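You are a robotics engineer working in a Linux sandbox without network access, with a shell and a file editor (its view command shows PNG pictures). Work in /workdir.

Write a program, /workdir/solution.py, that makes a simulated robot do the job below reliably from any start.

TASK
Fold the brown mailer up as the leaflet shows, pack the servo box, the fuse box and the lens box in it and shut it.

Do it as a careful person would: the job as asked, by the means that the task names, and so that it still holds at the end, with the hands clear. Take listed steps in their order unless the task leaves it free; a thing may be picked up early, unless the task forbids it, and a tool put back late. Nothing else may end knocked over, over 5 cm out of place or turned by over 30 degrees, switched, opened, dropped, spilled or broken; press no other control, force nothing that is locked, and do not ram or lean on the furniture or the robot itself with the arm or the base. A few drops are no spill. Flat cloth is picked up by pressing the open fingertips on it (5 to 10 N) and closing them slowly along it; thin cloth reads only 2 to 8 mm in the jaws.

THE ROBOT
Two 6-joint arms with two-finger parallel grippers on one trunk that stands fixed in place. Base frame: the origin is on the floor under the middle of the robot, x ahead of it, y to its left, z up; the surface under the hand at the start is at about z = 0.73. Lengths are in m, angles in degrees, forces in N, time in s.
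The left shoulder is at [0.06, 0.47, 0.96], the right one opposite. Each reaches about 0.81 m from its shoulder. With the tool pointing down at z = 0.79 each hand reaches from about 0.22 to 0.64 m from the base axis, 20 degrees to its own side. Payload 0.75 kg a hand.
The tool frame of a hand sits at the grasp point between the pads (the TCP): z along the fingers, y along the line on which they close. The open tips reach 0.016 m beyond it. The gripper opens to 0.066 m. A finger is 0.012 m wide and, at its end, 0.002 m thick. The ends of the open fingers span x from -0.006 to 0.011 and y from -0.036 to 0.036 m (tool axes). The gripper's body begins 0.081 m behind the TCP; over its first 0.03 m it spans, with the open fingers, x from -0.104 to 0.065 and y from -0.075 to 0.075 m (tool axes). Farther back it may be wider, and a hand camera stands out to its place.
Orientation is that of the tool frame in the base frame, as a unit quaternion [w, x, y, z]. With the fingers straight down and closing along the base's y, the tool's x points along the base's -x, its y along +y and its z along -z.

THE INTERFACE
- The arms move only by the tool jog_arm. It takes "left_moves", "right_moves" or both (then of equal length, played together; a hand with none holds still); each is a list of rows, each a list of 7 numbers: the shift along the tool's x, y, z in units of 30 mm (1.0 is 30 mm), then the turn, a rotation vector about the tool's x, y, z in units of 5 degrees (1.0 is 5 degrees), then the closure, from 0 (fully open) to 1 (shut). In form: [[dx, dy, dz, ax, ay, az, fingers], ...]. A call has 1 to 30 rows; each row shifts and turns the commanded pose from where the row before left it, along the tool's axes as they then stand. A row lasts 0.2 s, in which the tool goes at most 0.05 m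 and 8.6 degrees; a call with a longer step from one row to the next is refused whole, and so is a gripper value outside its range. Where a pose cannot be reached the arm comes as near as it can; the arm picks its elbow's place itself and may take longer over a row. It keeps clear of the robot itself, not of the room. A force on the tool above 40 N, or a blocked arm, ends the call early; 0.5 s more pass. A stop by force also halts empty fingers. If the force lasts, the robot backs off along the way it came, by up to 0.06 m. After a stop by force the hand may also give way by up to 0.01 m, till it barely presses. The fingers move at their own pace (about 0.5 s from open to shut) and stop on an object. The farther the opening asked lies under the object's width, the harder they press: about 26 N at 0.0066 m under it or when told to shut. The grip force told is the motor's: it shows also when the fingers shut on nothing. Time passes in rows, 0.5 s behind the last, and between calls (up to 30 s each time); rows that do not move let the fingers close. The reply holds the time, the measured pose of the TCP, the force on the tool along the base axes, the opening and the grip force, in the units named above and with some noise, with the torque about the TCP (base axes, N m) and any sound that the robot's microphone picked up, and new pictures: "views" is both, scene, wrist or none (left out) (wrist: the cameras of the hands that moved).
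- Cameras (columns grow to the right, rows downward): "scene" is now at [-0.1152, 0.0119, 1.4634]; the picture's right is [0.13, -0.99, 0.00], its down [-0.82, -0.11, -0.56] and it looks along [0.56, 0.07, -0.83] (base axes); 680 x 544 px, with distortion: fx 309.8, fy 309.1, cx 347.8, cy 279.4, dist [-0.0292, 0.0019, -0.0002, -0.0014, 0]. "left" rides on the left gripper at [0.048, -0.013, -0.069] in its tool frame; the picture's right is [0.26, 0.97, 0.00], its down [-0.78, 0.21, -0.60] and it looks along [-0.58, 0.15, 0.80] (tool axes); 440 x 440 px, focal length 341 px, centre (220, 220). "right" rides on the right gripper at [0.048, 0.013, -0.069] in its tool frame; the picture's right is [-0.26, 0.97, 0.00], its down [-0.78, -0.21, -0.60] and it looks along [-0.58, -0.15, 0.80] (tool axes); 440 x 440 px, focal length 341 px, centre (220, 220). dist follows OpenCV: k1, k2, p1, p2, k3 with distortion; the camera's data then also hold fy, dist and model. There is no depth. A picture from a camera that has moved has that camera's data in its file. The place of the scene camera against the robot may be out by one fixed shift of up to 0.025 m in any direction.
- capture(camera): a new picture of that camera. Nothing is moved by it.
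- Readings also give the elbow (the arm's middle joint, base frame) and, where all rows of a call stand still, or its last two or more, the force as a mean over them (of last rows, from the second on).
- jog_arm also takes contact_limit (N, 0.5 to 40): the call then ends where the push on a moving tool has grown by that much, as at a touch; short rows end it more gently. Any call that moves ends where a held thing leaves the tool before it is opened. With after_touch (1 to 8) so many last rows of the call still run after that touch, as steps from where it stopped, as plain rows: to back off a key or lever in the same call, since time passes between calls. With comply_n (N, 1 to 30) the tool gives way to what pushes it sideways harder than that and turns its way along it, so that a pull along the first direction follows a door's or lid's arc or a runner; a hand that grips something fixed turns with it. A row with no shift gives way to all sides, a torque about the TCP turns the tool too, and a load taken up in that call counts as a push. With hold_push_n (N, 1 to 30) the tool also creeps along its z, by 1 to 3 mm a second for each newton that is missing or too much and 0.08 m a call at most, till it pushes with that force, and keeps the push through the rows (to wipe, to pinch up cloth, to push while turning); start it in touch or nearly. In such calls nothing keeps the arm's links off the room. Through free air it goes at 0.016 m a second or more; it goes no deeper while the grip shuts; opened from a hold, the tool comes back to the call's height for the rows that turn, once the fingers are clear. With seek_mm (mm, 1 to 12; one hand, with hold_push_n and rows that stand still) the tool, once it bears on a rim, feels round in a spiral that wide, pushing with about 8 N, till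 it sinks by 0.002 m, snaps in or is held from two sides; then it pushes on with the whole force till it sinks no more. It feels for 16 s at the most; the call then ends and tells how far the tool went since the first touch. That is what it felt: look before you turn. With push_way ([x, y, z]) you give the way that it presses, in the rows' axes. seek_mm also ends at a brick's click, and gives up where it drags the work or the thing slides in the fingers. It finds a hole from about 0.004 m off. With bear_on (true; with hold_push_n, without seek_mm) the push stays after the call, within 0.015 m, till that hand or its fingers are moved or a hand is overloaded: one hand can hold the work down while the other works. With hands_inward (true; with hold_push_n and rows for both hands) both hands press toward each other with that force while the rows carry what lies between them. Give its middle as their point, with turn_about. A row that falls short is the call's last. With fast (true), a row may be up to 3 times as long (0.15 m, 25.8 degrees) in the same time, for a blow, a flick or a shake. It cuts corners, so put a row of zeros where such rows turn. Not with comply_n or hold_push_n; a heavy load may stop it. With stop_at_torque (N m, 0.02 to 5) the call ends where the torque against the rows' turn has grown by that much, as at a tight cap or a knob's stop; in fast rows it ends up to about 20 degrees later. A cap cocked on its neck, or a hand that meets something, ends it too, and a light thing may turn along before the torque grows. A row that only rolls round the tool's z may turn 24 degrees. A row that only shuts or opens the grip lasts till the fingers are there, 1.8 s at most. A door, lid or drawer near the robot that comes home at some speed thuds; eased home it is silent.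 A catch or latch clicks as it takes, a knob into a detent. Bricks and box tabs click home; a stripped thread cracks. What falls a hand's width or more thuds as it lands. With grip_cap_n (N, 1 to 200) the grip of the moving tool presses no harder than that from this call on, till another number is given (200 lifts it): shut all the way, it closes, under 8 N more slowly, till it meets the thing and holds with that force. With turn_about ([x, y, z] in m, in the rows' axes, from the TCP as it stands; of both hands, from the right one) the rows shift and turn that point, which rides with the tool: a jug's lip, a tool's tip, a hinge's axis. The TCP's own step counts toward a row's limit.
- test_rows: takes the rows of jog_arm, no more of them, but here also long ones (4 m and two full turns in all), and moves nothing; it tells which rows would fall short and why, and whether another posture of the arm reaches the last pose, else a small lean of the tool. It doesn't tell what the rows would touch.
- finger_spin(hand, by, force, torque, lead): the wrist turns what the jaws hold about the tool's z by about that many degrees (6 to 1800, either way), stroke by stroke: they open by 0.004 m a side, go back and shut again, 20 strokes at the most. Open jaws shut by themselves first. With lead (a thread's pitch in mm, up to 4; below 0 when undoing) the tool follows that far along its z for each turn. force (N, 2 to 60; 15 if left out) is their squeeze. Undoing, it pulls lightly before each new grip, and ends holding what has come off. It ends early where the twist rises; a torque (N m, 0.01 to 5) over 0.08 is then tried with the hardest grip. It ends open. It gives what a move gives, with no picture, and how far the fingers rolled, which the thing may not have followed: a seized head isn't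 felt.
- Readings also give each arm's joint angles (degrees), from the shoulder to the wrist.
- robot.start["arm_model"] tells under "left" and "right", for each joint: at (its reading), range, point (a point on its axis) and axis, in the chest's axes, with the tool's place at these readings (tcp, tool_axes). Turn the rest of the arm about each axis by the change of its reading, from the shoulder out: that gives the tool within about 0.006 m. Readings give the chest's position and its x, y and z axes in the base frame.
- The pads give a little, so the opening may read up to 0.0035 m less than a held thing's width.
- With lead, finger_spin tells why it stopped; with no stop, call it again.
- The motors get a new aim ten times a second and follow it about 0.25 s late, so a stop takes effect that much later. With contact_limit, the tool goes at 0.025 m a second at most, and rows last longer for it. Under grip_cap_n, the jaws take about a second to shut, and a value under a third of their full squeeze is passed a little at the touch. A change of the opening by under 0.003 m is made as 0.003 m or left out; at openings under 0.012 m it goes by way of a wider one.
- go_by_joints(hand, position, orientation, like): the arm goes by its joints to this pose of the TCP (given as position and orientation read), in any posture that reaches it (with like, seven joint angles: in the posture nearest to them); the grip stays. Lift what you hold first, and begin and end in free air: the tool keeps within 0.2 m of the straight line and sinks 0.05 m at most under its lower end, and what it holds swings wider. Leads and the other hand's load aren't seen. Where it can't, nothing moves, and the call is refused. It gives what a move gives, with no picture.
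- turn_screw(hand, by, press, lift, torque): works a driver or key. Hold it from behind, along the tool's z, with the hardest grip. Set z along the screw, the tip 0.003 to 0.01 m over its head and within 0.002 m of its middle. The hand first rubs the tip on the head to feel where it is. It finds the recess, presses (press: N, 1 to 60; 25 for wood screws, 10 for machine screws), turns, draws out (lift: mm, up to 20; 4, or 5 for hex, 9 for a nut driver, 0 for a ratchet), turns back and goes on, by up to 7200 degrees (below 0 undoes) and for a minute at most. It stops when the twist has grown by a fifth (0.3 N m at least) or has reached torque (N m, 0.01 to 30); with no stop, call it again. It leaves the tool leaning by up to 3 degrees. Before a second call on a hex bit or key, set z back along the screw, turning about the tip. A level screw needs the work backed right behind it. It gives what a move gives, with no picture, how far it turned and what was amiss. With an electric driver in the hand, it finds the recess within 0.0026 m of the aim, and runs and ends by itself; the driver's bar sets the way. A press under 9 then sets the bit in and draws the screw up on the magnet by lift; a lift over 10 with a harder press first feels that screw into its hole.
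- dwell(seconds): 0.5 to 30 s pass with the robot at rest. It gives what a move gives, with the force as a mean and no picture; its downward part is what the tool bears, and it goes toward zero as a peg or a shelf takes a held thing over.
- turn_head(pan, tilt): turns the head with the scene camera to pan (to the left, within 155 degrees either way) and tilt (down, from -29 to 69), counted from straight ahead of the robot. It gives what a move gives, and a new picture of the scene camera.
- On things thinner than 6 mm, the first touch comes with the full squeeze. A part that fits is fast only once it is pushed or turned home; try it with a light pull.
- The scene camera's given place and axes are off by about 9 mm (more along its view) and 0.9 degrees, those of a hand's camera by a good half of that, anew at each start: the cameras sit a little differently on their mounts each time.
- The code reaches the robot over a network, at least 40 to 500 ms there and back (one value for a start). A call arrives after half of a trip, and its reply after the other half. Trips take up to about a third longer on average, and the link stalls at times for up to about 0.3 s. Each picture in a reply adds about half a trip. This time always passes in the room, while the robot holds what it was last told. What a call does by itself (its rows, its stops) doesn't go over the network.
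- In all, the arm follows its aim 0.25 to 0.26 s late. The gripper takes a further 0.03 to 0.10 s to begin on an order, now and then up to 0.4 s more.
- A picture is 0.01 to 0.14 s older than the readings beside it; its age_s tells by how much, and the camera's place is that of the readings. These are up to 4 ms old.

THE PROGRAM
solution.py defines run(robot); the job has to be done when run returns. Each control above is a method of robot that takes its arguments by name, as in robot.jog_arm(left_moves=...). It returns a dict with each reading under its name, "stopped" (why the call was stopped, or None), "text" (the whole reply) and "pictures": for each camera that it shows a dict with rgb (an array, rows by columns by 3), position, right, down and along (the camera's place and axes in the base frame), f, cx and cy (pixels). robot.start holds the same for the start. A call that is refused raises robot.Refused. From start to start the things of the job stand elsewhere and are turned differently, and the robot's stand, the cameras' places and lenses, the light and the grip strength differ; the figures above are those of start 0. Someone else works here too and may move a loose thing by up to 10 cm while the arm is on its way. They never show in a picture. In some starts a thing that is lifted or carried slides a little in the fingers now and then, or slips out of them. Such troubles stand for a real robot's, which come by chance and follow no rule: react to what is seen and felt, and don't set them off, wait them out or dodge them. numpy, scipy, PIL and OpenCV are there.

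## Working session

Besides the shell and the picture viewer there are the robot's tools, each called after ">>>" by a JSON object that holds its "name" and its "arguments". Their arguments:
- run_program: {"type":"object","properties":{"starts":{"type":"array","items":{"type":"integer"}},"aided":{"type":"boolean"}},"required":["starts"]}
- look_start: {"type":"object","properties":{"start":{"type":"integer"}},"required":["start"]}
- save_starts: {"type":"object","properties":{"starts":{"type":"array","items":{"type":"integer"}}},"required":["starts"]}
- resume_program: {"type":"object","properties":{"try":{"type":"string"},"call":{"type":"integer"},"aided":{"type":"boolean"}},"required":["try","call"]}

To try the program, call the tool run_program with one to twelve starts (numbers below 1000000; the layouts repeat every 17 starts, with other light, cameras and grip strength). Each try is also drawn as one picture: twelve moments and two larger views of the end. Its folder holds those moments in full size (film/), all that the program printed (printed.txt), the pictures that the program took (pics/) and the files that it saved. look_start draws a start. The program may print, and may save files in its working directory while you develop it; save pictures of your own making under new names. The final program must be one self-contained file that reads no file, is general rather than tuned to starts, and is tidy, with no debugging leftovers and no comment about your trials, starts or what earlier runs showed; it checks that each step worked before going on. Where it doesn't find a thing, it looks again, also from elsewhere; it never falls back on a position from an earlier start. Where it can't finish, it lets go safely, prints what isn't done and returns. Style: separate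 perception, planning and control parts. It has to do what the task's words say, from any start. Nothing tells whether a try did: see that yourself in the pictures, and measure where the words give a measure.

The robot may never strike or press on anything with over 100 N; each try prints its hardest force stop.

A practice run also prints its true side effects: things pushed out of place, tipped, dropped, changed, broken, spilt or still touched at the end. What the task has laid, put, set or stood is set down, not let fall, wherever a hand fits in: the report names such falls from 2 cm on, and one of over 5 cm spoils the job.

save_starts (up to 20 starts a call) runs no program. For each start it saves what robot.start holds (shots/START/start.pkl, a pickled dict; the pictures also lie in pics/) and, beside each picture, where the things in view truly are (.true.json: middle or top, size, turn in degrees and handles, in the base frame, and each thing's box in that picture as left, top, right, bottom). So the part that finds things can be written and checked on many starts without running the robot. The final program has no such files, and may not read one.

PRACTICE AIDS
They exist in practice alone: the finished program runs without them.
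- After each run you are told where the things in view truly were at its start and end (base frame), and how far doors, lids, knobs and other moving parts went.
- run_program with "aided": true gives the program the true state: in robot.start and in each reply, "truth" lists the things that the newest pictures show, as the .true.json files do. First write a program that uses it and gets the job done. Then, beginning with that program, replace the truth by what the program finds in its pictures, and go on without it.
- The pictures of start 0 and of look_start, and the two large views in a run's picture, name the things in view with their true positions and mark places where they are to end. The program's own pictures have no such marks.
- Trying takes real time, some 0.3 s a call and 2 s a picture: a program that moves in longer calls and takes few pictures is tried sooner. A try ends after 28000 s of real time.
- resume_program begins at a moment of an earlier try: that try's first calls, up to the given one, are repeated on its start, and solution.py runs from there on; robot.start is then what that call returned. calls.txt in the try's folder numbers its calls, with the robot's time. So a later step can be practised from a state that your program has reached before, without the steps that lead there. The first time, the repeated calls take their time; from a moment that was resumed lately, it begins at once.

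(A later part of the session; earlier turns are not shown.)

```bash
cd /workdir/runs/003_start0; ls . pics film; cut -c1-900 printed.txt; cat calls.txt | cut -c1-200
```

```text
.:
calls.txt
film
film.png
pics
printed.txt
solution.py

film:
00_0s.png
01_3s.png
02_3s.png
03_9s.png
04_9s.png
05_14s.png
06_14s.png
07_20s.png
08_20s.png
09_21s.png
10_21s.png
11_25s.png

pics:
000_left.json
000_left.png
000_right.json
000_right.png
000_scene.json
000_scene.png
002_right.json
002_right.png
002_scene.json
002_scene.png
003_right.json
003_right.png
004_right.json
004_right.png
005_right.json
005_right.png
007_right.json
007_right.png
008_right.json
008_right.png
009_right.json
009_right.png
011_right.json
011_right.png
012_right.json
012_right.png
012_scene.json
012_scene.png
013_right.json
013_right.png
013_scene.json
013_scene.png
left [0.35 0.4  1.05] -> [ 0.0009 -0.0005 -0.0069] [0.   0.8  0.34] [0.9, -1.3, -1.6] None 1.5
time: 1.5
left_position: [0.3509, 0.3995, 1.0431]
left_orientation: [-0.007, -0.003, 1.0, 0.0]
left_contact_force: [0.9, -1.3, -1.6]
left_wrist_torque: [0.06, -0.08, 0.08]
left_gripper_width: 0.066
left_finger_force: 0.0
left_joint angles: [13.5, -10.7, 0.0, 105.1, 0.2, 86.4, 13.8]
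left_elbow: [0.0631, 0.469, 1.2661]
right_position: [0.2878, -0.0102, 1.0391]
right_orientation: [-0.004, -0.004, 1.0, -0.009]
right_contact_force: [3.3, 8.0, 4.2]
right_wrist_torque: [-0.09, 0.05, 0.0]
right_gripper_width: 0.066
right_finger_force: 0.1
right_joint angles: [63.6, 36.5, 0.0, 39.5, 0.0, 105.2, 63.1]
right_elbow: [0.1601, -0.267, 1.166]
left joints allow a turn about the tool's z of: [180.0, -160.0]
chest position: [0.0, 0.0001, 0.96]
chest axes: [[1.0, 0.0, 0.0], [0.0, 1.0, 0.0], [0.0, 0.0, 1.0]]
head pan, tilt: [7.3, 55.8]
right [0.45 0.   0.95] -> [-0.0024 -0.0013  0.0024] [-0.23  0.89 -0.04] [-8.5, -13.2, -2.0] None 3.5
time: 3.5
left_position: [0.3507, 0.3994, 1.0435]
left_orientation: [-0.007, -0.002, 1.0, -0.001]
left_contact_force: [2.0, -1.9, -2.6]
left_wrist_torque: [0.03, -0.05, 0.07]
left_gripper_width: 0.066
left_finger_force: 0.0
left_joint angles: [13.5, -10.7, 0.0, 105.1, 0.3, 86.5, 13.7]
left_elbow: [0.0631, 0.469, 1.2661]
right_position: [0.4476, -0.0013, 0.9524]
right_orientation: [0.166, 0.0, 0.986, -0.002]
right_contact_force: [-8.5, -13.2, -2.0]
right_wrist_torque: [0.01, 0.12, -0.1]
right_gripper_width: 0.066
right_finger_force: 0.1
right_joint angles: [55.5, 51.6, 0.0, 30.4, -15.8, 87.2, 54.8]
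right_elbow: [0.2139, -0.246, 1.0999]
right joints allow a turn about the tool's z of: [120.0, -230.0]
chest position: [0.0, 0.0001, 0.96]
chest axes: [[1.0, 0.0, 0.0], [0.0, 1.0, 0.0], [0.0, 0.0, 1.0]]
head pan, tilt: [7.3, 55.8]
right [0.56 0.13 0.92] -> [-0.1048 -0.1227  0.0294] [ 0.25  5.19 -0.06] [-5.3, -7.5, -0.1] None 5.2
right [0.56 0.13 0.82] -> [-0.1096 -0.1248  0.0244] [-0.25  5.42  0.06] [7.2, 9.9, -0.7] None 7.0
right [0.56 0.02 0.92] -> [-0.103  -0.1199  0.0227] [ 0.14  5.19 -0.09] [6.9, 8.3, 0.9] None 8.9
right [0.56 0.02 0.82] -> [-0.1112 -0.1204  0.0367] [ 0.83  4.72 -0.05] [0.8, 0.5, 2.0] None 10.7
right [ 0.56 -0.05  0.92] -> [-0.1037 -0.1203  0.0216] [ 0.36  5.3  -0.04] [5.6, 7.1, -0.9] None 12.6
right [ 0.56 -0.05  0.82] -> [-0.1097 -0.1232  0.0357] [ 0.97  4.72 -0.14] [1.5, 0.9, 2.8] None 14.4
right [0.3  0.1  0.95] -> [-0.1003 -0.1258  0.0508] [0.11 4.24 0.23] [-3.1, -8.4, -3.0] None 17.3
right [0.3  0.1  0.95] -> [-0.1016 -0.1241  0.0512] [-0.11  4.19  0.03] [-6.1, -9.4, -2.3] None 19.5
right [0.3  0.1  0.95] -> [-0.1019 -0.1232  0.0516] [0.14 4.44 0.08] [-0.6, -1.5, 0.6] None 21.4
right [0.3  0.1  0.95] -> [-0.1018 -0.1232  0.0516] [0.14 4.44 0.08] [-2.8, -2.4, -0.3] None 23.0
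right [0.3  0.1  0.95] -> [-0.1017 -0.1231  0.0516] [0.14 4.44 0.08] [-1.9, -2.5, 0.0] None 24.2
{'stopped': None, 'text': "right hand would fall short: row 1 (row 1: the arm would meet the robot's body; short by 0.11 m and 0.0 degrees; no clear posture reaches the last pose from here)", 'right hand would fall short': "row 1 (row 1: the arm would meet the robot's body; short by 0.11 m and 0.0 degrees; no clear posture reaches the last pose from here)", 'truth': [{'name': 'brown mailer', 'centre': [0.343, 0.106, 0.731], 'size': [0.186, 0.113, 0.003], 'yaw': -91.0, 'tilt': 0, 'foot_top_z': [0.73, 0.733]}, {'name': 'servo box', 'centre': [0.516, -0.097, 0.739], 'size': [0.058, 0.036, 0.018], 'yaw': -16.0, 'tilt': 0, 'foot_top_z': [0.73, 0.748]}, {'name': 'brown mailer inside', 'top': [0.347, 0.106, 0.733], 'size': [0.142, 0.086], 'yaw': -91.0}, {'name': 'fuse box', 'centre': [0.496, 0.279, 0.739], 'size': [0.05, 0.034, 0.018], 'yaw': 172.0, 'tilt': 0, 'foot_top_z': [0.73, 0.748]}, {'na
1 1.5 s jog_arm
2 3.5 s jog_arm
3 5.2 s jog_arm
4 7.0 s jog_arm
5 8.9 s jog_arm
6 10.7 s jog_arm
7 12.6 s jog_arm
8 14.4 s jog_arm
9 17.3 s jog_arm
10 19.5 s jog_arm
11 21.4 s jog_arm
12 23.0 s jog_arm
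13 24.2 s jog_arm
14 24.6 s test_rows
```

```bash
cd /workdir; cat > dev/mont.py <<'EOF'
import sys
from PIL import Image, ImageDraw
def mont(files,out,cols=3,scale=1.0):
    ims=[Image.open(f).convert('RGB') for f in files]
    ims=[i.resize((int(i.width*scale),int(i.height*scale)),Image.LANCZOS) for i in ims]
    w=max(i.width for i in ims);h=max(i.height for i in ims)
    W=Image.new('RGB',(w*cols,h*((len(ims)+cols-1)//cols)))
    for k,i in enumerate(ims):
        ImageDraw.Draw(i).text((3,3),files[k].split('/')[-1],fill=(255,255,0))
        W.paste(i,((k%cols)*w,(k//cols)*h))
    W.save(out)
if __name__=='__main__':
    mont(sys.argv[4:],sys.argv[1],int(sys.argv[2]),float(sys.argv[3]))
EOF
python3 dev/mont.py pics/a.png 3 1 runs/003_start0/pics/0{02,03,04,05,07,08,09,11,12}_right.png
```

```text
(no output)
```

View /workdir/pics/a.png

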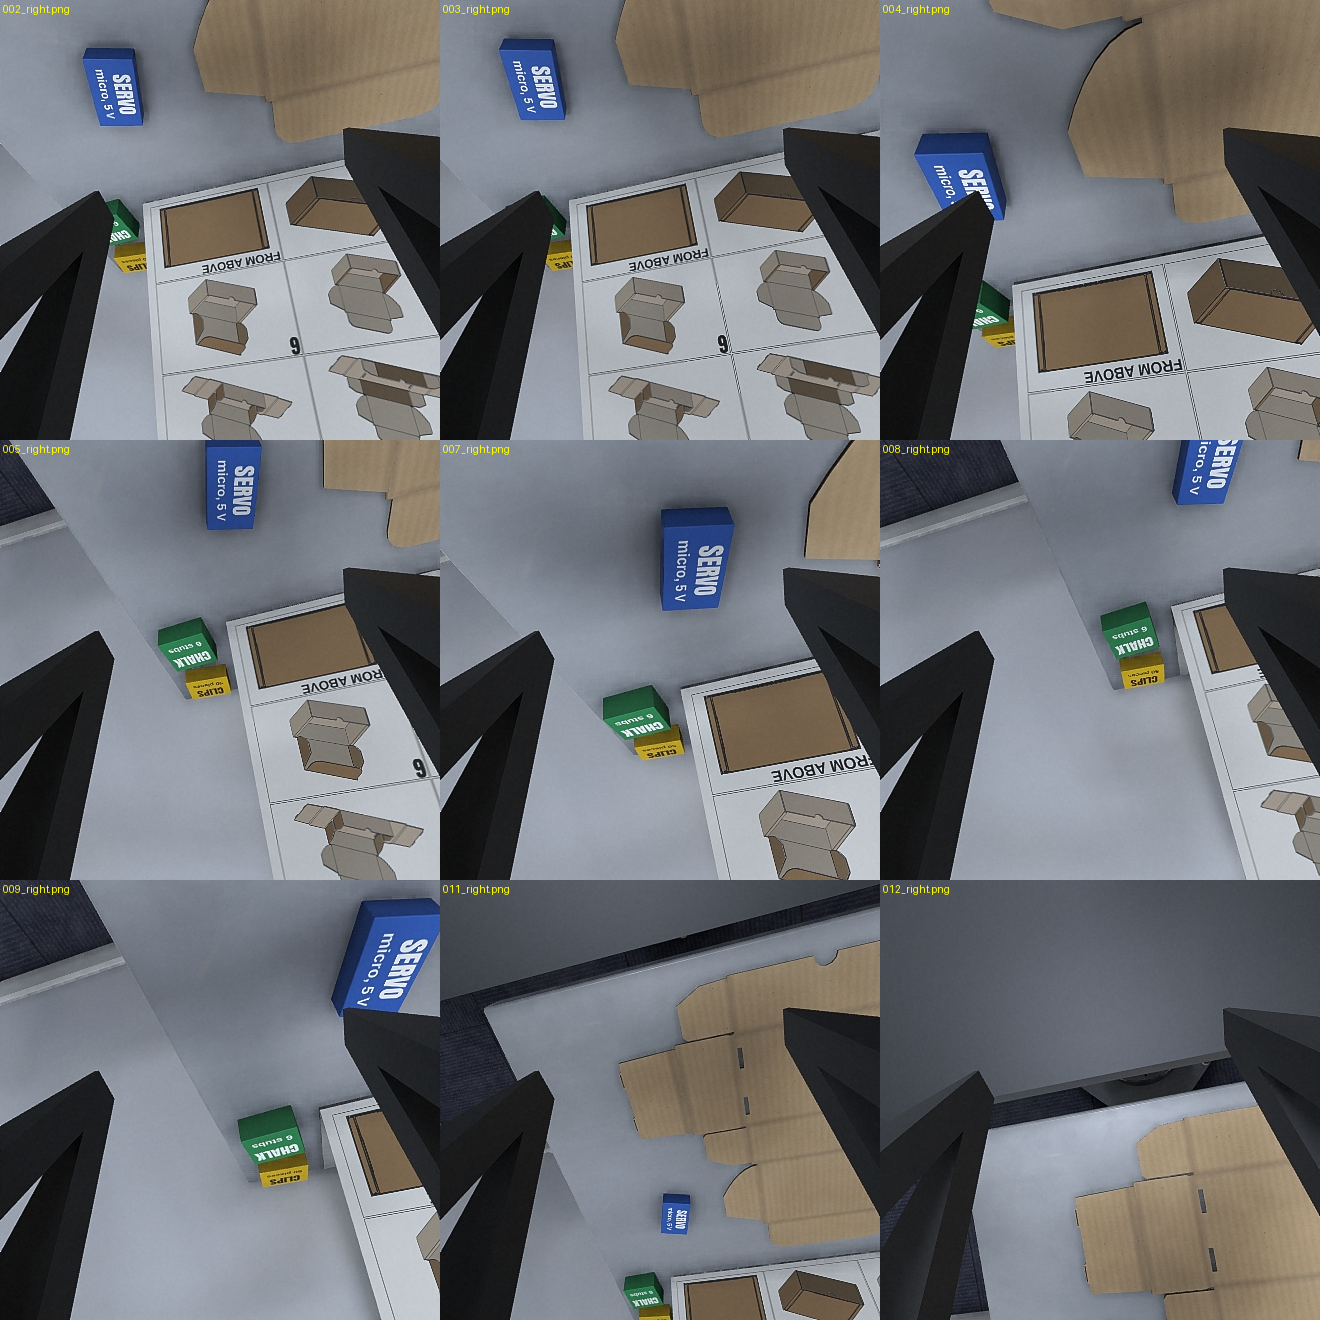

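View /workdir/runs/003_start0/film.png

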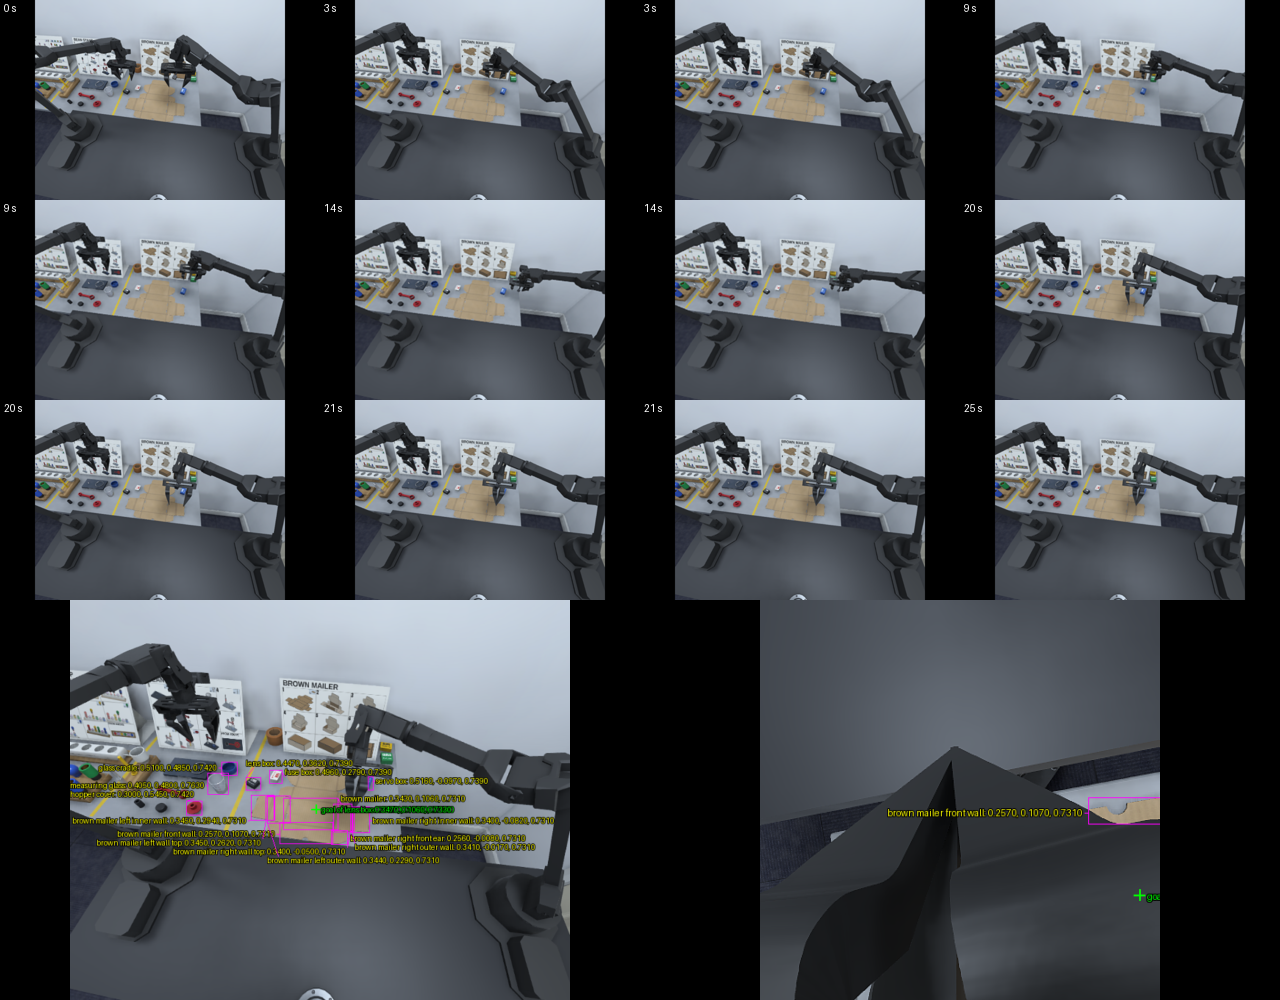

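```bash
cd /workdir; cat > dev/kin.py <<'EOF'
import numpy as np, pickle
from scipy.spatial.transform import Rotation as Rot
def fk_model(m,q):
    R=np.eye(3);t=np.zeros(3)
    for i in range(7):
        ax=np.array(m['axis'][i]); 
        if not ax.any(): continue
        Ri=Rot.from_rotvec(ax/np.linalg.norm(ax)*np.radians(q[i]-m['at'][i])).as_matrix();p=np.array(m['point'][i])
        t=t+R@(p-Ri@p);R=R@Ri
    return R@np.array(m['tcp'])+t, R@np.array(m['tool_axes']).T,R,t
if __name__=='__main__':
    np.set_printoptions(precision=4,suppress=True)
    for s in (0,5):
        d=pickle.load(open(f'shots/{s}/start.pkl','rb'))
        for h in('left','right'):
            m=d['arm_model'][h]
            for q in ([0,0,0,90,0,0,0],[0,0,0,90,0,90,0],[0,0,0,90,0,90,30],[0,0,0,90,30,90,0],[30,0,0,90,0,90,0]):
                p,R,_,_=fk_model(m,q);print(h,q,p,R.T.ravel())
EOF
python3 dev/kin.py
python3 - <<'EOF'
import pickle,numpy as np
d=pickle.load(open('/workdir/shots/12/start.pkl','rb'))
print(d['text'])
EOF
```

```text
left [0, 0, 0, 90, 0, 0, 0] [0.6193 0.47   0.3   ] [ 0.0007 -0.0008 -1.     -0.0001  1.     -0.0007  1.      0.0001  0.0007]
left [0, 0, 0, 90, 0, 90, 0] [0.4196 0.47   0.1002] [-1.     -0.0008 -0.0007 -0.0008  1.      0.0001  0.0007  0.0001 -1.    ]
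left [0, 0, 0, 90, 0, 90, 30] [0.4196 0.4701 0.1002] [-0.8656 -0.5007 -0.0008 -0.5007  0.8656  0.0001  0.0006  0.0005 -1.    ]
left [0, 0, 0, 90, 30, 90, 0] [0.4196 0.3701 0.127 ] [-1.     -0.0011 -0.0003 -0.0008  0.866  -0.4999  0.0007 -0.5    -0.8661]
left [30, 0, 0, 90, 0, 90, 0] [0.3714 0.2902 0.1002] [-0.8664  0.4993 -0.0007  0.4993  0.8664  0.0001  0.0006 -0.0003 -1.    ]
right [0, 0, 0, 90, 0, 0, 0] [ 0.6193 -0.47    0.3   ] [ 0.0008  0.0008 -1.     -0.0001  1.      0.0008  1.      0.0001  0.0009]
right [0, 0, 0, 90, 0, 90, 0] [ 0.4196 -0.47    0.1002] [-1.      0.0008 -0.0008  0.0008  1.     -0.      0.0009 -0.     -1.    ]
right [0, 0, 0, 90, 0, 90, 30] [ 0.4196 -0.4701  0.1002] [-0.8656  0.5006 -0.0008  0.5007  0.8656  0.      0.0007 -0.0004 -1.    ]
right [0, 0, 0, 90, 30, 90, 0] [ 0.4196 -0.3701  0.127 ] [-1.      0.0011 -0.0004  0.0008  0.866   0.5     0.0009  0.5    -0.866 ]
right [30, 0, 0, 90, 0, 90, 0] [ 0.3714 -0.2902  0.1002] [-0.8664 -0.4993 -0.0008 -0.4993  0.8664 -0.      0.0008  0.0004 -1.    ]
left [0, 0, 0, 90, 0, 0, 0] [0.6193 0.47   0.3001] [ 0.0008 -0.0009 -1.      0.      1.     -0.0009  1.     -0.0001  0.0008]
left [0, 0, 0, 90, 0, 90, 0] [0.4196 0.47   0.1002] [-1.     -0.0008 -0.0008 -0.0008  1.     -0.      0.0008 -0.0001 -1.    ]
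left [0, 0, 0, 90, 0, 90, 30] [0.4196 0.47   0.1002] [-0.8656 -0.5007 -0.0008 -0.5007  0.8657  0.      0.0007  0.0003 -1.    ]
left [0, 0, 0, 90, 30, 90, 0] [0.4196 0.3701 0.127 ] [-1.     -0.0011 -0.0003 -0.0008  0.8661 -0.5     0.0008 -0.5001 -0.866 ]
left [30, 0, 0, 90, 0, 90, 0] [0.3714 0.2902 0.1002] [-0.8664  0.4993 -0.0008  0.4994  0.8664 -0.      0.0007 -0.0004 -1.    ]
right [0, 0, 0, 90, 0, 0, 0] [ 0.6193 -0.47    0.3001] [ 0.001   0.0008 -1.      0.0001  1.      0.0008  1.     -0.0001  0.001 ]
right [0, 0, 0, 90, 0, 90, 0] [ 0.4196 -0.47    0.1003] [-1.      0.0008 -0.001   0.0008  1.      0.      0.001   0.     -1.    ]
right [0, 0, 0, 90, 0, 90, 30] [ 0.4196 -0.47    0.1003] [-0.8656  0.5007 -0.001   0.5007  0.8657  0.0001  0.0008 -0.0004 -1.    ]
right [0, 0, 0, 90, 30, 90, 0] [ 0.4196 -0.3701  0.1271] [-1.      0.0011 -0.0005  0.0007  0.8661  0.5     0.001   0.5    -0.866 ]
right [30, 0, 0, 90, 0, 90, 0] [ 0.3714 -0.2902  0.1003] [-0.8664 -0.4993 -0.001  -0.4994  0.8664  0.      0.0008  0.0005 -1.    ]
time: 0.0
left_position: [0.361, 0.2092, 0.9668]
left_orientation: [-0.008, 0.002, 1.0, 0.005]
left_contact_force: [-0.3, -1.5, 0.2]
left_wrist_torque: [0.04, -0.03, 0.0]
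left_gripper_width: 0.0661
left_finger_force: 0.1
left_joint angles: [40.8, 10.4, 0.0, 94.7, 0.1, 76.1, 40.6]
left_elbow: [0.145, 0.3959, 1.244]
right_position: [0.3295, -0.1259, 1.0007]
right_orientation: [-0.006, -0.003, 1.0, -0.009]
right_contact_force: [-0.2, -0.7, 0.6]
right_wrist_torque: [0.03, -0.03, 0.0]
right_gripper_width: 0.0661
right_finger_force: 0.0
right_joint angles: [51.9, 16.6, 0.0, 79.2, 0.0, 85.5, 51.6]
right_elbow: [0.1481, -0.3579, 1.23]
chest position: [-0.0, -0.0, 0.9599]
chest axes: [[1.0, 0.0, 0.0], [0.0, 1.0, 0.0], [0.0, 0.0, 1.0]]
head pan, tilt: [11.1, 62.2]
```

View /workdir/pics/m2.png

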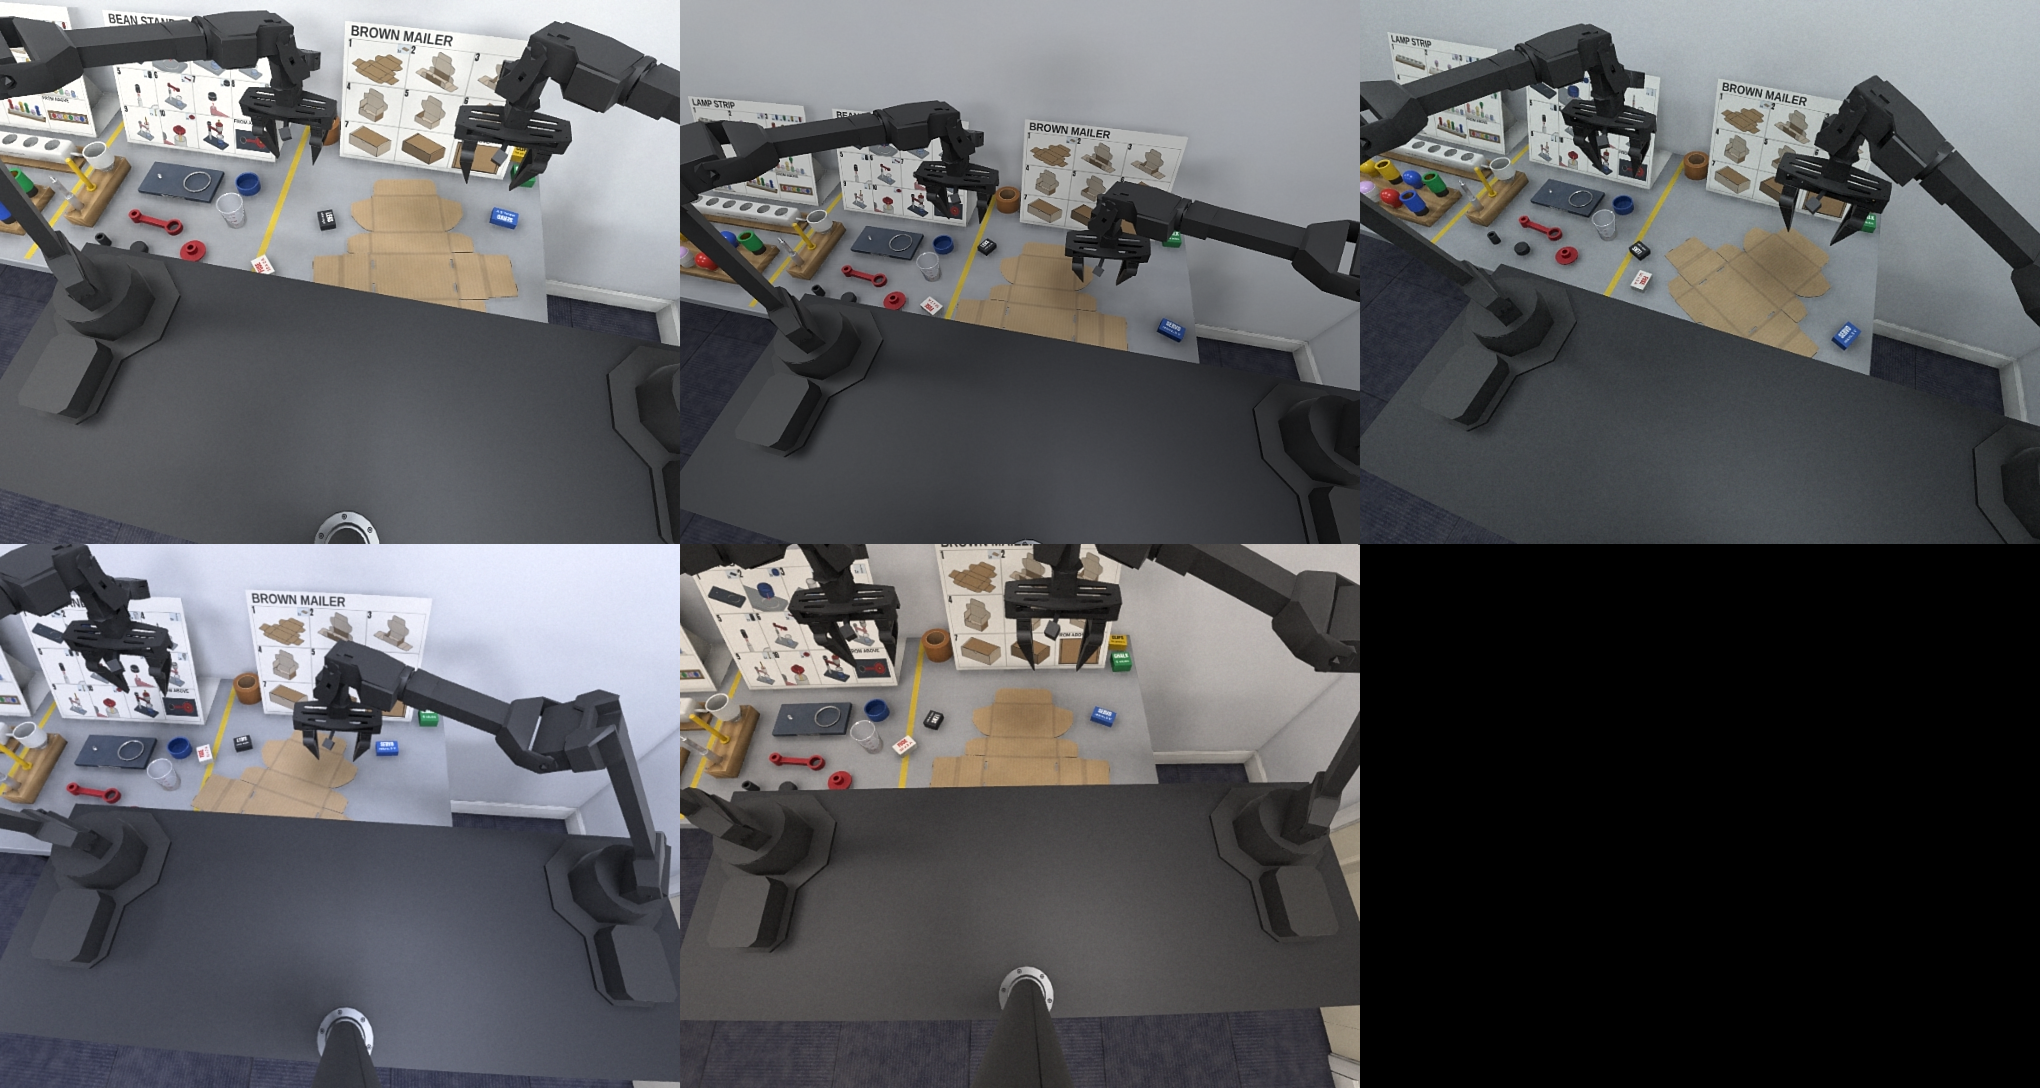

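```bash
cd /workdir && cat > dev/base.py <<'EOF'
import numpy as np, pickle
from scipy.spatial.transform import Rotation as Rot
np.set_printoptions(precision=4,suppress=True,linewidth=200)
def q2R(q): return Rot.from_quat([q[1],q[2],q[3],q[0]]).as_matrix()
def R2q(R):
    x,y,z,w=Rot.from_matrix(R).as_quat(); return [w,x,y,z]
DOWN=np.diag([-1.,1,-1])
def rz(a): return Rot.from_euler('z',a,degrees=True).as_matrix()
def ry(a): return Rot.from_euler('y',a,degrees=True).as_matrix()
def rx(a): return Rot.from_euler('x',a,degrees=True).as_matrix()
def rows(p0,R0,p1,R1,g,step=0.04,ang=7):
    rv=Rot.from_matrix(R0.T@R1).as_rotvec()
    n=max(1,int(np.ceil(max(np.linalg.norm(p1-p0)/step,np.degrees(np.linalg.norm(rv))/ang))))
    out=[];R=R0
    for i in range(n):
        d=R.T@(p1-p0)/n
        out.append(list(d/0.03)+list(np.degrees(rv/n)/5)+[g])
        R=R@Rot.from_rotvec(rv/n).as_matrix()
    return out
CAM={'left':(np.array([0.048,-0.013,-0.069]),np.array([-0.58,0.15,0.80])),'right':(np.array([0.048,0.013,-0.069]),np.array([-0.58,-0.15,0.80]))}
EOF
cat dev/base.py > solution.py; cat >> solution.py <<'EOF'
def run(robot):
    s=robot.start
    cmd={h:(np.array(s[h+'_position']),q2R(s[h+'_orientation'])) for h in('left','right')}
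    def go(h,p,R,g=0,views='none'):
        p=np.array(p,float)
        r=robot.jog_arm(**{h+'_moves':rows(*cmd[h],p,R,g)},views=views)
        cmd[h]=(p,R)
        e=np.array(r[h+'_position'])-p
        print(h,p,'->',e,np.degrees(Rot.from_matrix(q2R(r[h+'_orientation'])@R.T).as_rotvec()).round(2),r[h+'_contact_force'],r['stopped'],r['time'])
        if np.linalg.norm(e)>0.015:
            print(r['text']); cmd[h]=(np.array(r[h+'_position']),q2R(r[h+'_orientation']))
        return r
    r=go('left',[0.3,0.3,1.05],DOWN)
    go('right',[0.38,-0.05,0.98],ry(-25)@DOWN,views='both')
    for y in (0.05,-0.08):
        for x,z in ((0.47,0.95),(0.46,0.87),(0.45,0.80)):
            go('right',[x,y,z],rz(10)@ry(-40)@DOWN,views='wrist')
    go('right',[0.3,-0.2,0.95],DOWN,views='wrist')
    for x,z in ((0.47,0.95),(0.46,0.87),(0.45,0.80)):
        go('left',[x,0.1,z],rz(-10)@ry(-40)@DOWN,views='wrist')
    go('left',[0.3,0.2,1.0],DOWN,views='wrist')
    go('right',[0.28,-0.02,0.97],ry(30)@DOWN,views='both')
    go('right',[0.2,-0.02,1.0],ry(20)@DOWN,views='both')
    go('right',[0.25,-0.1,0.86],ry(0)@DOWN,views='both')
    # look at left gripper
    go('left',[0.3,0.1,0.85],DOWN,g=0)
    go('right',[0.3,-0.08,0.88],rz(90)@ry(-50)@DOWN,views='wrist')
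    go('left',[0.3,0.1,0.85],rz(-90)@DOWN,g=0)
    robot.capture(camera='right')
    go('left',[0.3,0.1,0.85],rz(-90)@DOWN,g=1)
    robot.capture(camera='right')
    go('left',[0.3,0.1,0.85],DOWN,g=1)
    robot.capture(camera='right')
    robot.capture(camera='left')
EOF
```

```text
(no output)
```

>>> {"name": "run_program", "arguments": {"starts": [16], "aided": true}}

```text
start 16: the program ran to its end; ended at 36 s after 25 calls; force stops 0; side effects: none; picture: runs/004_start16/film.png
truly, at the start (base frame, m): brown mailer middle [0.257, 0.007, 0.731], turned -92.0 degrees; servo box middle [0.429, -0.212, 0.739], turned -114.0 degrees; brown mailer inside top [0.261, 0.007, 0.733], turned -92.0 degrees; fuse box middle [0.345, 0.297, 0.739], turned -47.0 degrees; lens box middle [0.426, 0.232, 0.739], turned 159.0 degrees; measuring glass middle [0.355, 0.38, 0.763], turned -70.0 degrees; brown mailer left inner wall middle [0.265, 0.195, 0.731], turned to 0.0 degrees (shut 90.0, open 0.0); brown mailer left wall top middle [0.263, 0.163, 0.731], turned to 0.0 degrees (shut 90.0, open 0.0); brown mailer left back ear middle [0.346, 0.118, 0.731], turned to 0.0 degrees (shut 90.0, open 0.0); brown mailer left outer wall middle [0.262, 0.13, 0.731], turned to -0.0 degrees (shut 90.0, open 0.0); brown mailer right outer wall middle [0.251, -0.116, 0.731], turned to -0.0 degrees (shut 90.0, open 0.0); brown mailer right back ear middle [0.336, -0.111, 0.731], turned to 0.0 degrees (shut 90.0, open 0.0); brown mailer back wall middle [0.343, 0.003, 0.731], turned to -0.0 degrees (shut 90.0, open 0.0); brown mailer right wall top middle [0.25, -0.149, 0.731], turned to 0.0 degrees (shut 90.0, open 0.0); glass cradle middle [0.46, 0.385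, 0.742], turned -90.0 degrees; brown mailer left lid wing middle [0.432, 0.103, 0.731], turned to 0.0 degrees (shut 90.0, open 0.0)
truly, at the end (base frame, m): brown mailer middle [0.257, 0.007, 0.731], turned -92.0 degrees; brown mailer inside top [0.261, 0.007, 0.733], turned -92.0 degrees; fuse box middle [0.345, 0.297, 0.739], turned -47.0 degrees; lens box middle [0.426, 0.232, 0.739], turned 159.0 degrees; brown mailer left outer wall middle [0.262, 0.13, 0.731], turned to -0.0 degrees (shut 90.0, open 0.0); brown mailer left back ear middle [0.346, 0.118, 0.731], turned to 0.0 degrees (shut 90.0, open 0.0); brown mailer left wall top middle [0.263, 0.163, 0.731], turned to 0.0 degrees (shut 90.0, open 0.0); brown mailer left inner wall middle [0.265, 0.195, 0.731], turned to 0.0 degrees (shut 90.0, open 0.0); brown mailer back wall middle [0.343, 0.003, 0.731], turned to -0.0 degrees (shut 90.0, open 0.0); brown mailer right back ear middle [0.336, -0.111, 0.731], turned to 0.0 degrees (shut 90.0, open 0.0); brown mailer right outer wall middle [0.251, -0.116, 0.731], turned to -0.0 degrees (shut 90.0, open 0.0); brown mailer left front ear middle [0.177, 0.125, 0.731], turned to -0.0 degrees (shut 90.0, open 0.0); brown mailer right wall top middle [0.25, -0.149, 0.731], turned to 0.0 degrees (shut 90.0, open 0.0); brown mailer left lid wing middle [0.432, 0.103, 0.731], turned to 0.0 degrees (shut 90.0, open 0.0); brown mailer right inner wall middle [0.249, -0.181, 0.731], turned to 0.0 degrees (shut 90.0, open 0.0); brown mailer right lid wing middle [0.423, -0.104, 0.731], turned to 0.0 degrees (shut 90.0, open 0.0)
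truly, parts that move: brown mailer left inner wall turns from 90 (shut) to 0 (open) degrees: 0 at the start, 0 to 0 on the way, 0 at the end; brown mailer left wall top turns from 90 (shut) to 0 (open) degrees: 0 at the start, 0 to 0 on the way, 0 at the end; brown mailer left back ear turns from 90 (shut) to 0 (open) degrees: 0 at the start, 0 to 0 on the way, 0 at the end; brown mailer left outer wall turns from 90 (shut) to 0 (open) degrees: -0 at the start, -0 to -0 on the way, -0 at the end; brown mailer right outer wall turns from 90 (shut) to 0 (open) degrees: -0 at the start, -0 to -0 on the way, -0 at the end; brown mailer right back ear turns from 90 (shut) to 0 (open) degrees: 0 at the start, 0 to 0 on the way, 0 at the end; brown mailer back wall turns from 90 (shut) to 0 (open) degrees: -0 at the start, -0 to -0 on the way, -0 at the end; brown mailer right wall top turns from 90 (shut) to 0 (open) degrees: 0 at the start, 0 to 0 on the way, 0 at the end
left [0.3  0.3  1.05] -> [ 0.0027 -0.004   0.0001] [-0.11  0.    0.11] [4.6, -3.8, 2.9] None 1.0
right [ 0.38 -0.05  0.98] -> [-0.0037  0.0034  0.0068] [0.67 0.29 0.15] [0.5, 0.5, 3.0] None 2.4
right [0.47 0.05 0.95] -> [-0.0055  0.0025 -0.0001] [ 0.19  0.96 -0.01] [-6.5, -12.5, -2.1] None 3.8
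right [0.46 0.05 0.87] -> [0.0035 0.0002 0.0056] [ 0.46  0.01 -0.19] [1.9, 1.4, 2.4] None 5.0
right [0.45 0.05 0.8 ] -> [0.0037 0.0003 0.0064] [ 0.39 -0.   -0.33] [1.5, 1.2, 2.2] None 6.0
right [ 0.47 -0.08  0.95] -> [-0.0019  0.0025 -0.0083] [-0.09  0.47 -0.13] [5.2, 7.3, -1.6] None 7.7
right [ 0.46 -0.08  0.87] -> [ 0.0006 -0.0024  0.0064] [ 0.76 -0.08 -0.33] [1.7, 1.8, 3.3] None 8.8
right [ 0.45 -0.08  0.8 ] -> [0.0023 0.0012 0.0074] [ 0.81 -0.18 -0.44] [0.9, 1.5, 2.6] None 9.9
right [ 0.3  -0.2   0.95] -> [-0.0017  0.004  -0.0022] [0.34 0.11 0.34] [3.0, 5.9, -0.1] None 11.9
left [0.47 0.1  0.95] -> [-0.0014  0.0053 -0.0001] [0.8  0.77 0.62] [-4.3, 5.9, 0.6] None 14.1
left [0.46 0.1  0.87] -> [0.0053 0.0011 0.0066] [-0.27 -0.23  0.63] [1.1, -1.7, 2.1] None 15.3
left [0.45 0.1  0.8 ] -> [0.0039 0.0011 0.0076] [-0.38 -0.22  0.59] [1.0, -1.2, 3.3] None 16.3
left [0.3 0.2 1. ] -> [-0.0029  0.0006 -0.008 ] [ 0.92  0.23 -0.11] [-1.2, 0.3, -4.1] None 18.3
right [ 0.28 -0.02  0.97] -> [ 0.0014 -0.0026  0.001 ] [ 0.05 -0.57 -0.25] [-6.4, -10.4, -1.9] None 19.9
right [ 0.2  -0.02  1.  ] -> [-0.0004  0.0016 -0.0036] [-0.43  0.51  0.19] [4.5, 10.0, 1.1] None 21.2
right [ 0.25 -0.1   0.86] -> [-0.0019  0.0024 -0.0008] [-0.23  0.46  0.46] [2.4, 5.9, -2.6] None 22.8
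left [0.3  0.1  0.85] -> [0.0009 0.0026 0.0004] [ 0.46 -0.11  0.  ] [-4.1, 6.8, -0.1] None 24.5
right [ 0.3  -0.08  0.88] -> [-0.0047  0.0003  0.002 ] [ 0.01 -0.01 -0.36] [-3.9, -2.8, 1.7] None 28.0
left [0.3  0.1  0.85] -> [ 0.0011  0.0013 -0.0009] [0.49 0.   0.49] [-0.7, 1.1, 1.0] None 31.3
left [0.3  0.1  0.85] -> [ 0.002   0.0007 -0.0008] [ 0.32 -0.32  0.16] [-0.6, -0.4, 0.2] None 32.6
left [0.3  0.1  0.85] -> [ 0.0015  0.0005 -0.0007] [ 0.34 -0.11 -0.46] [-1.0, 2.3, -0.3] None 35.9
```

```bash
cd /workdir; ls runs/004_start16/pics/*.png | xargs -n1 basename | tr '\n' ' '; python3 - <<'EOF'
from PIL import Image
import glob
fs=sorted(glob.glob('/workdir/runs/004_start16/pics/*.png'))
fs=[f for f in fs if 'scene' not in f and f.split('/')[-1][:3] in('003','004','005','006','007','008','010','011','012')]
W=Image.new('RGB',(600*3,600*3))
for k,f in enumerate(fs): W.paste(Image.open(f).rotate(180).resize((600,600),Image.LANCZOS),((k%3)*600,(k//3)*600))
W.save('/workdir/pics/a.png')
EOF
```

```text
000_left.png 000_right.png 000_scene.png 002_right.png 002_scene.png 003_right.png 004_right.png 005_right.png 006_right.png 008_right.png 009_right.png 010_right.png 011_left.png 013_left.png 014_left.png 015_left.png 016_right.png 016_scene.png 017_right.png 017_scene.png 018_right.png 018_scene.png 020_right.png 023_right.png 025_right.png 028_right.png 029_left.png 
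```

View /workdir/pics/a.png

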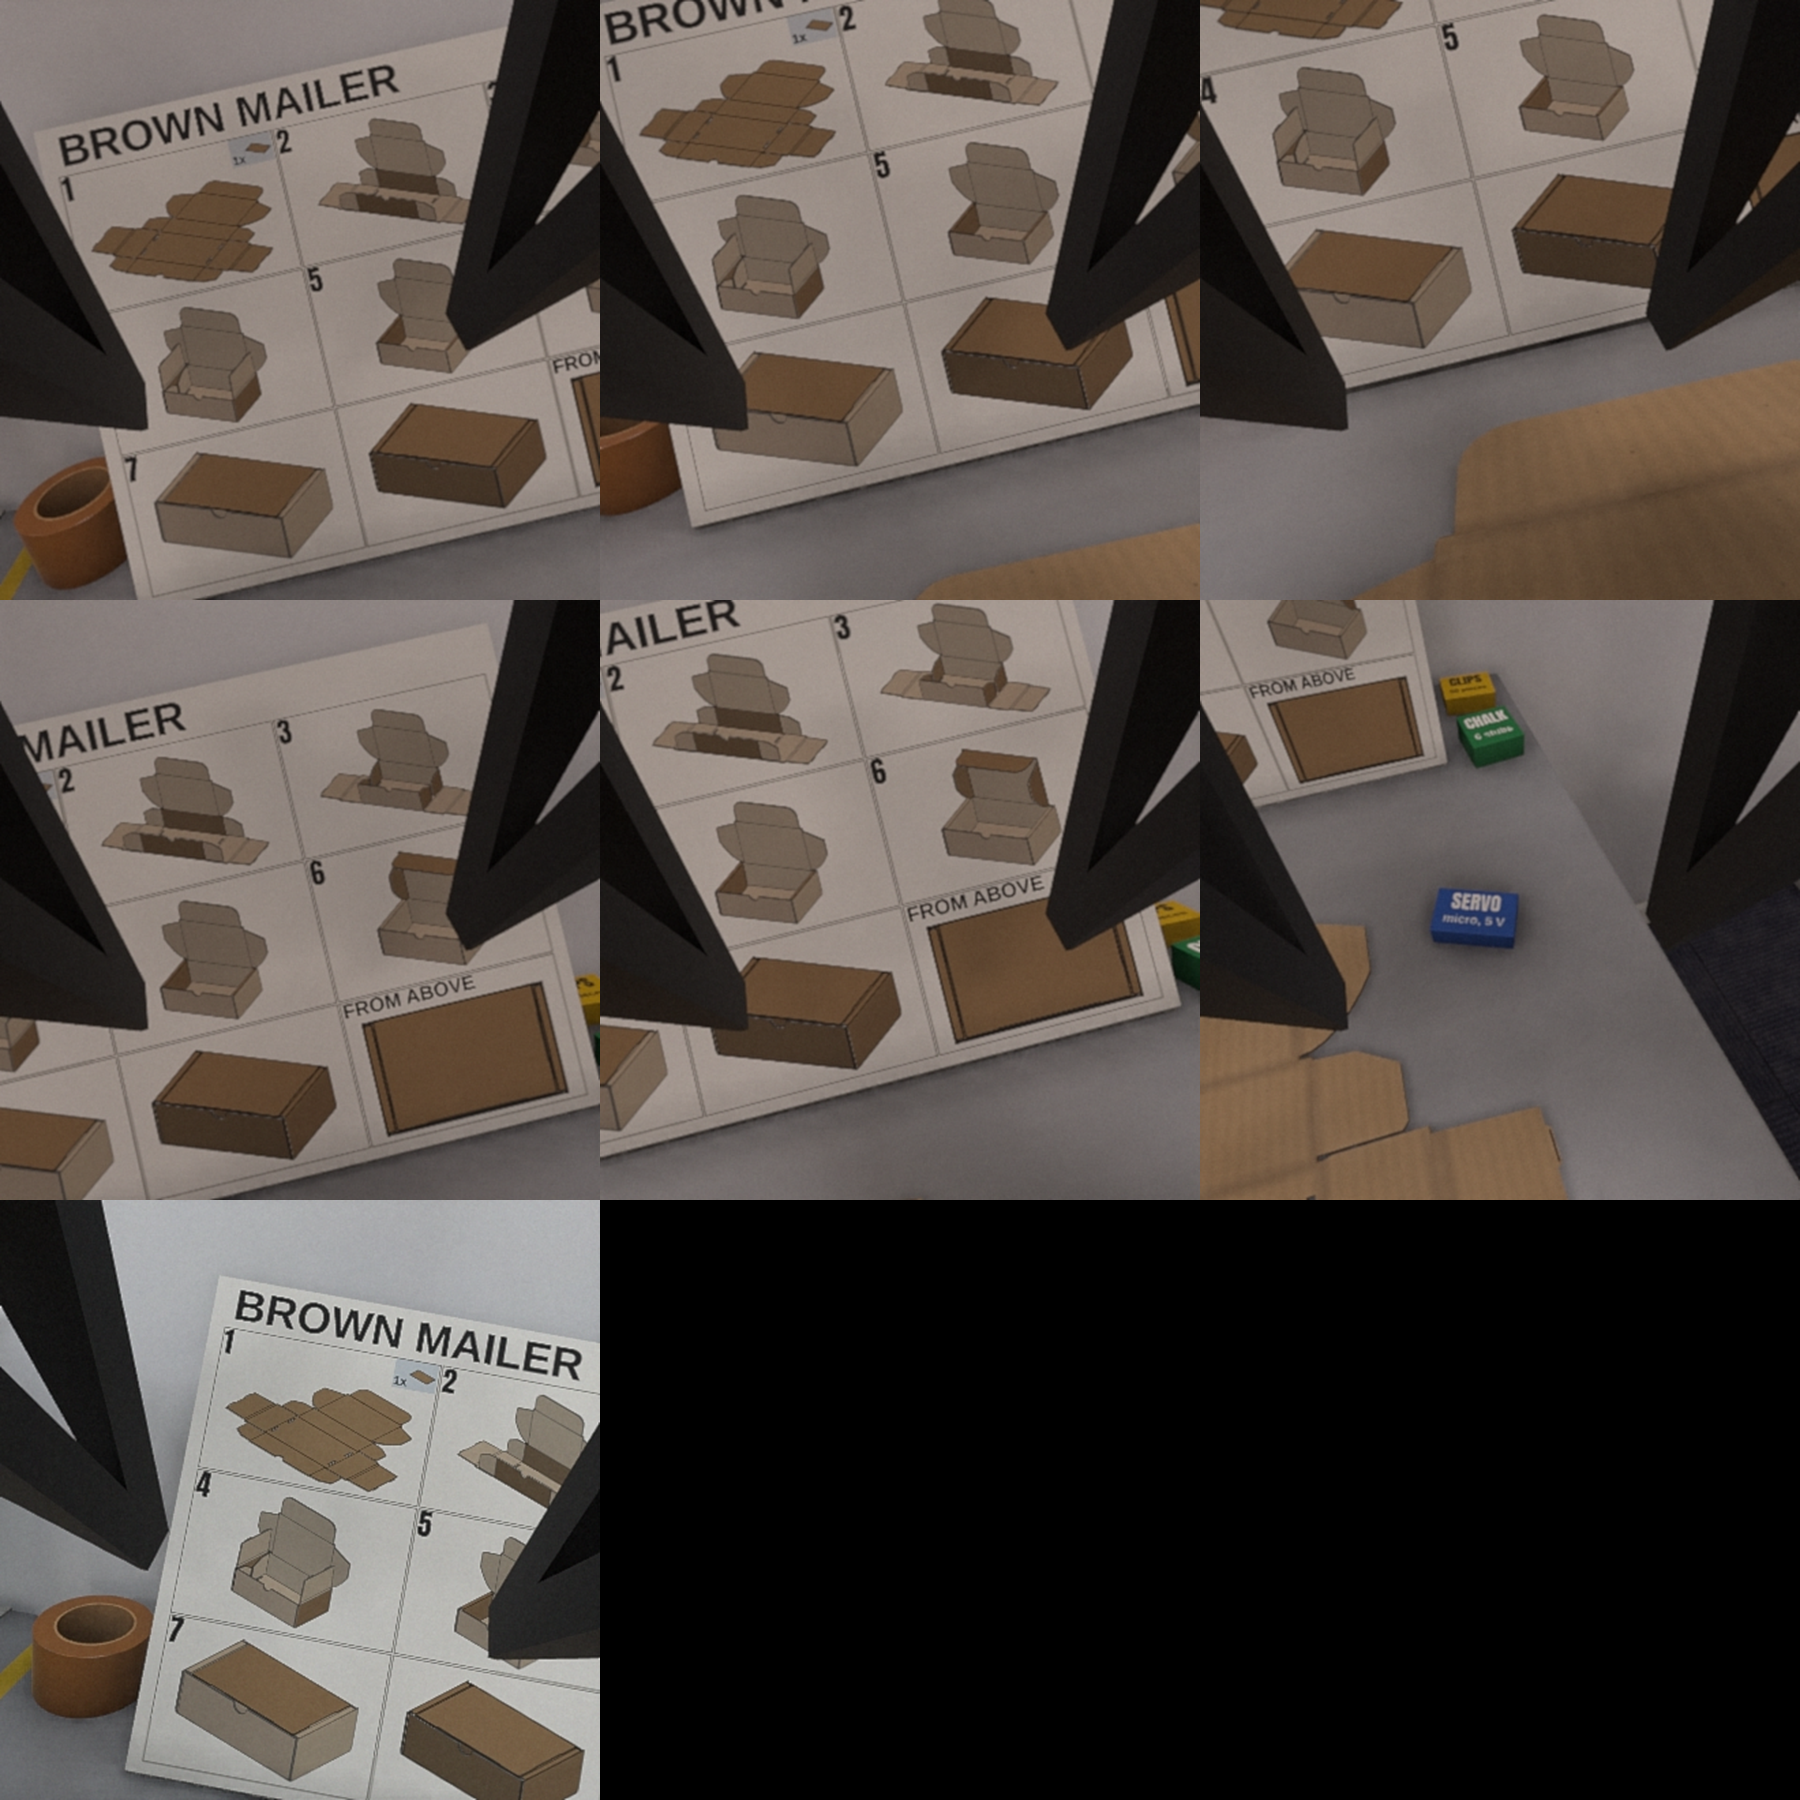

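```bash
cd /workdir; python3 dev/mont.py pics/a.png 3 1.2 runs/004_start16/pics/{015_left,016_right,017_right,018_right,020_right,023_right,025_right,028_right,029_left}.png
```

```text
(no output)
```

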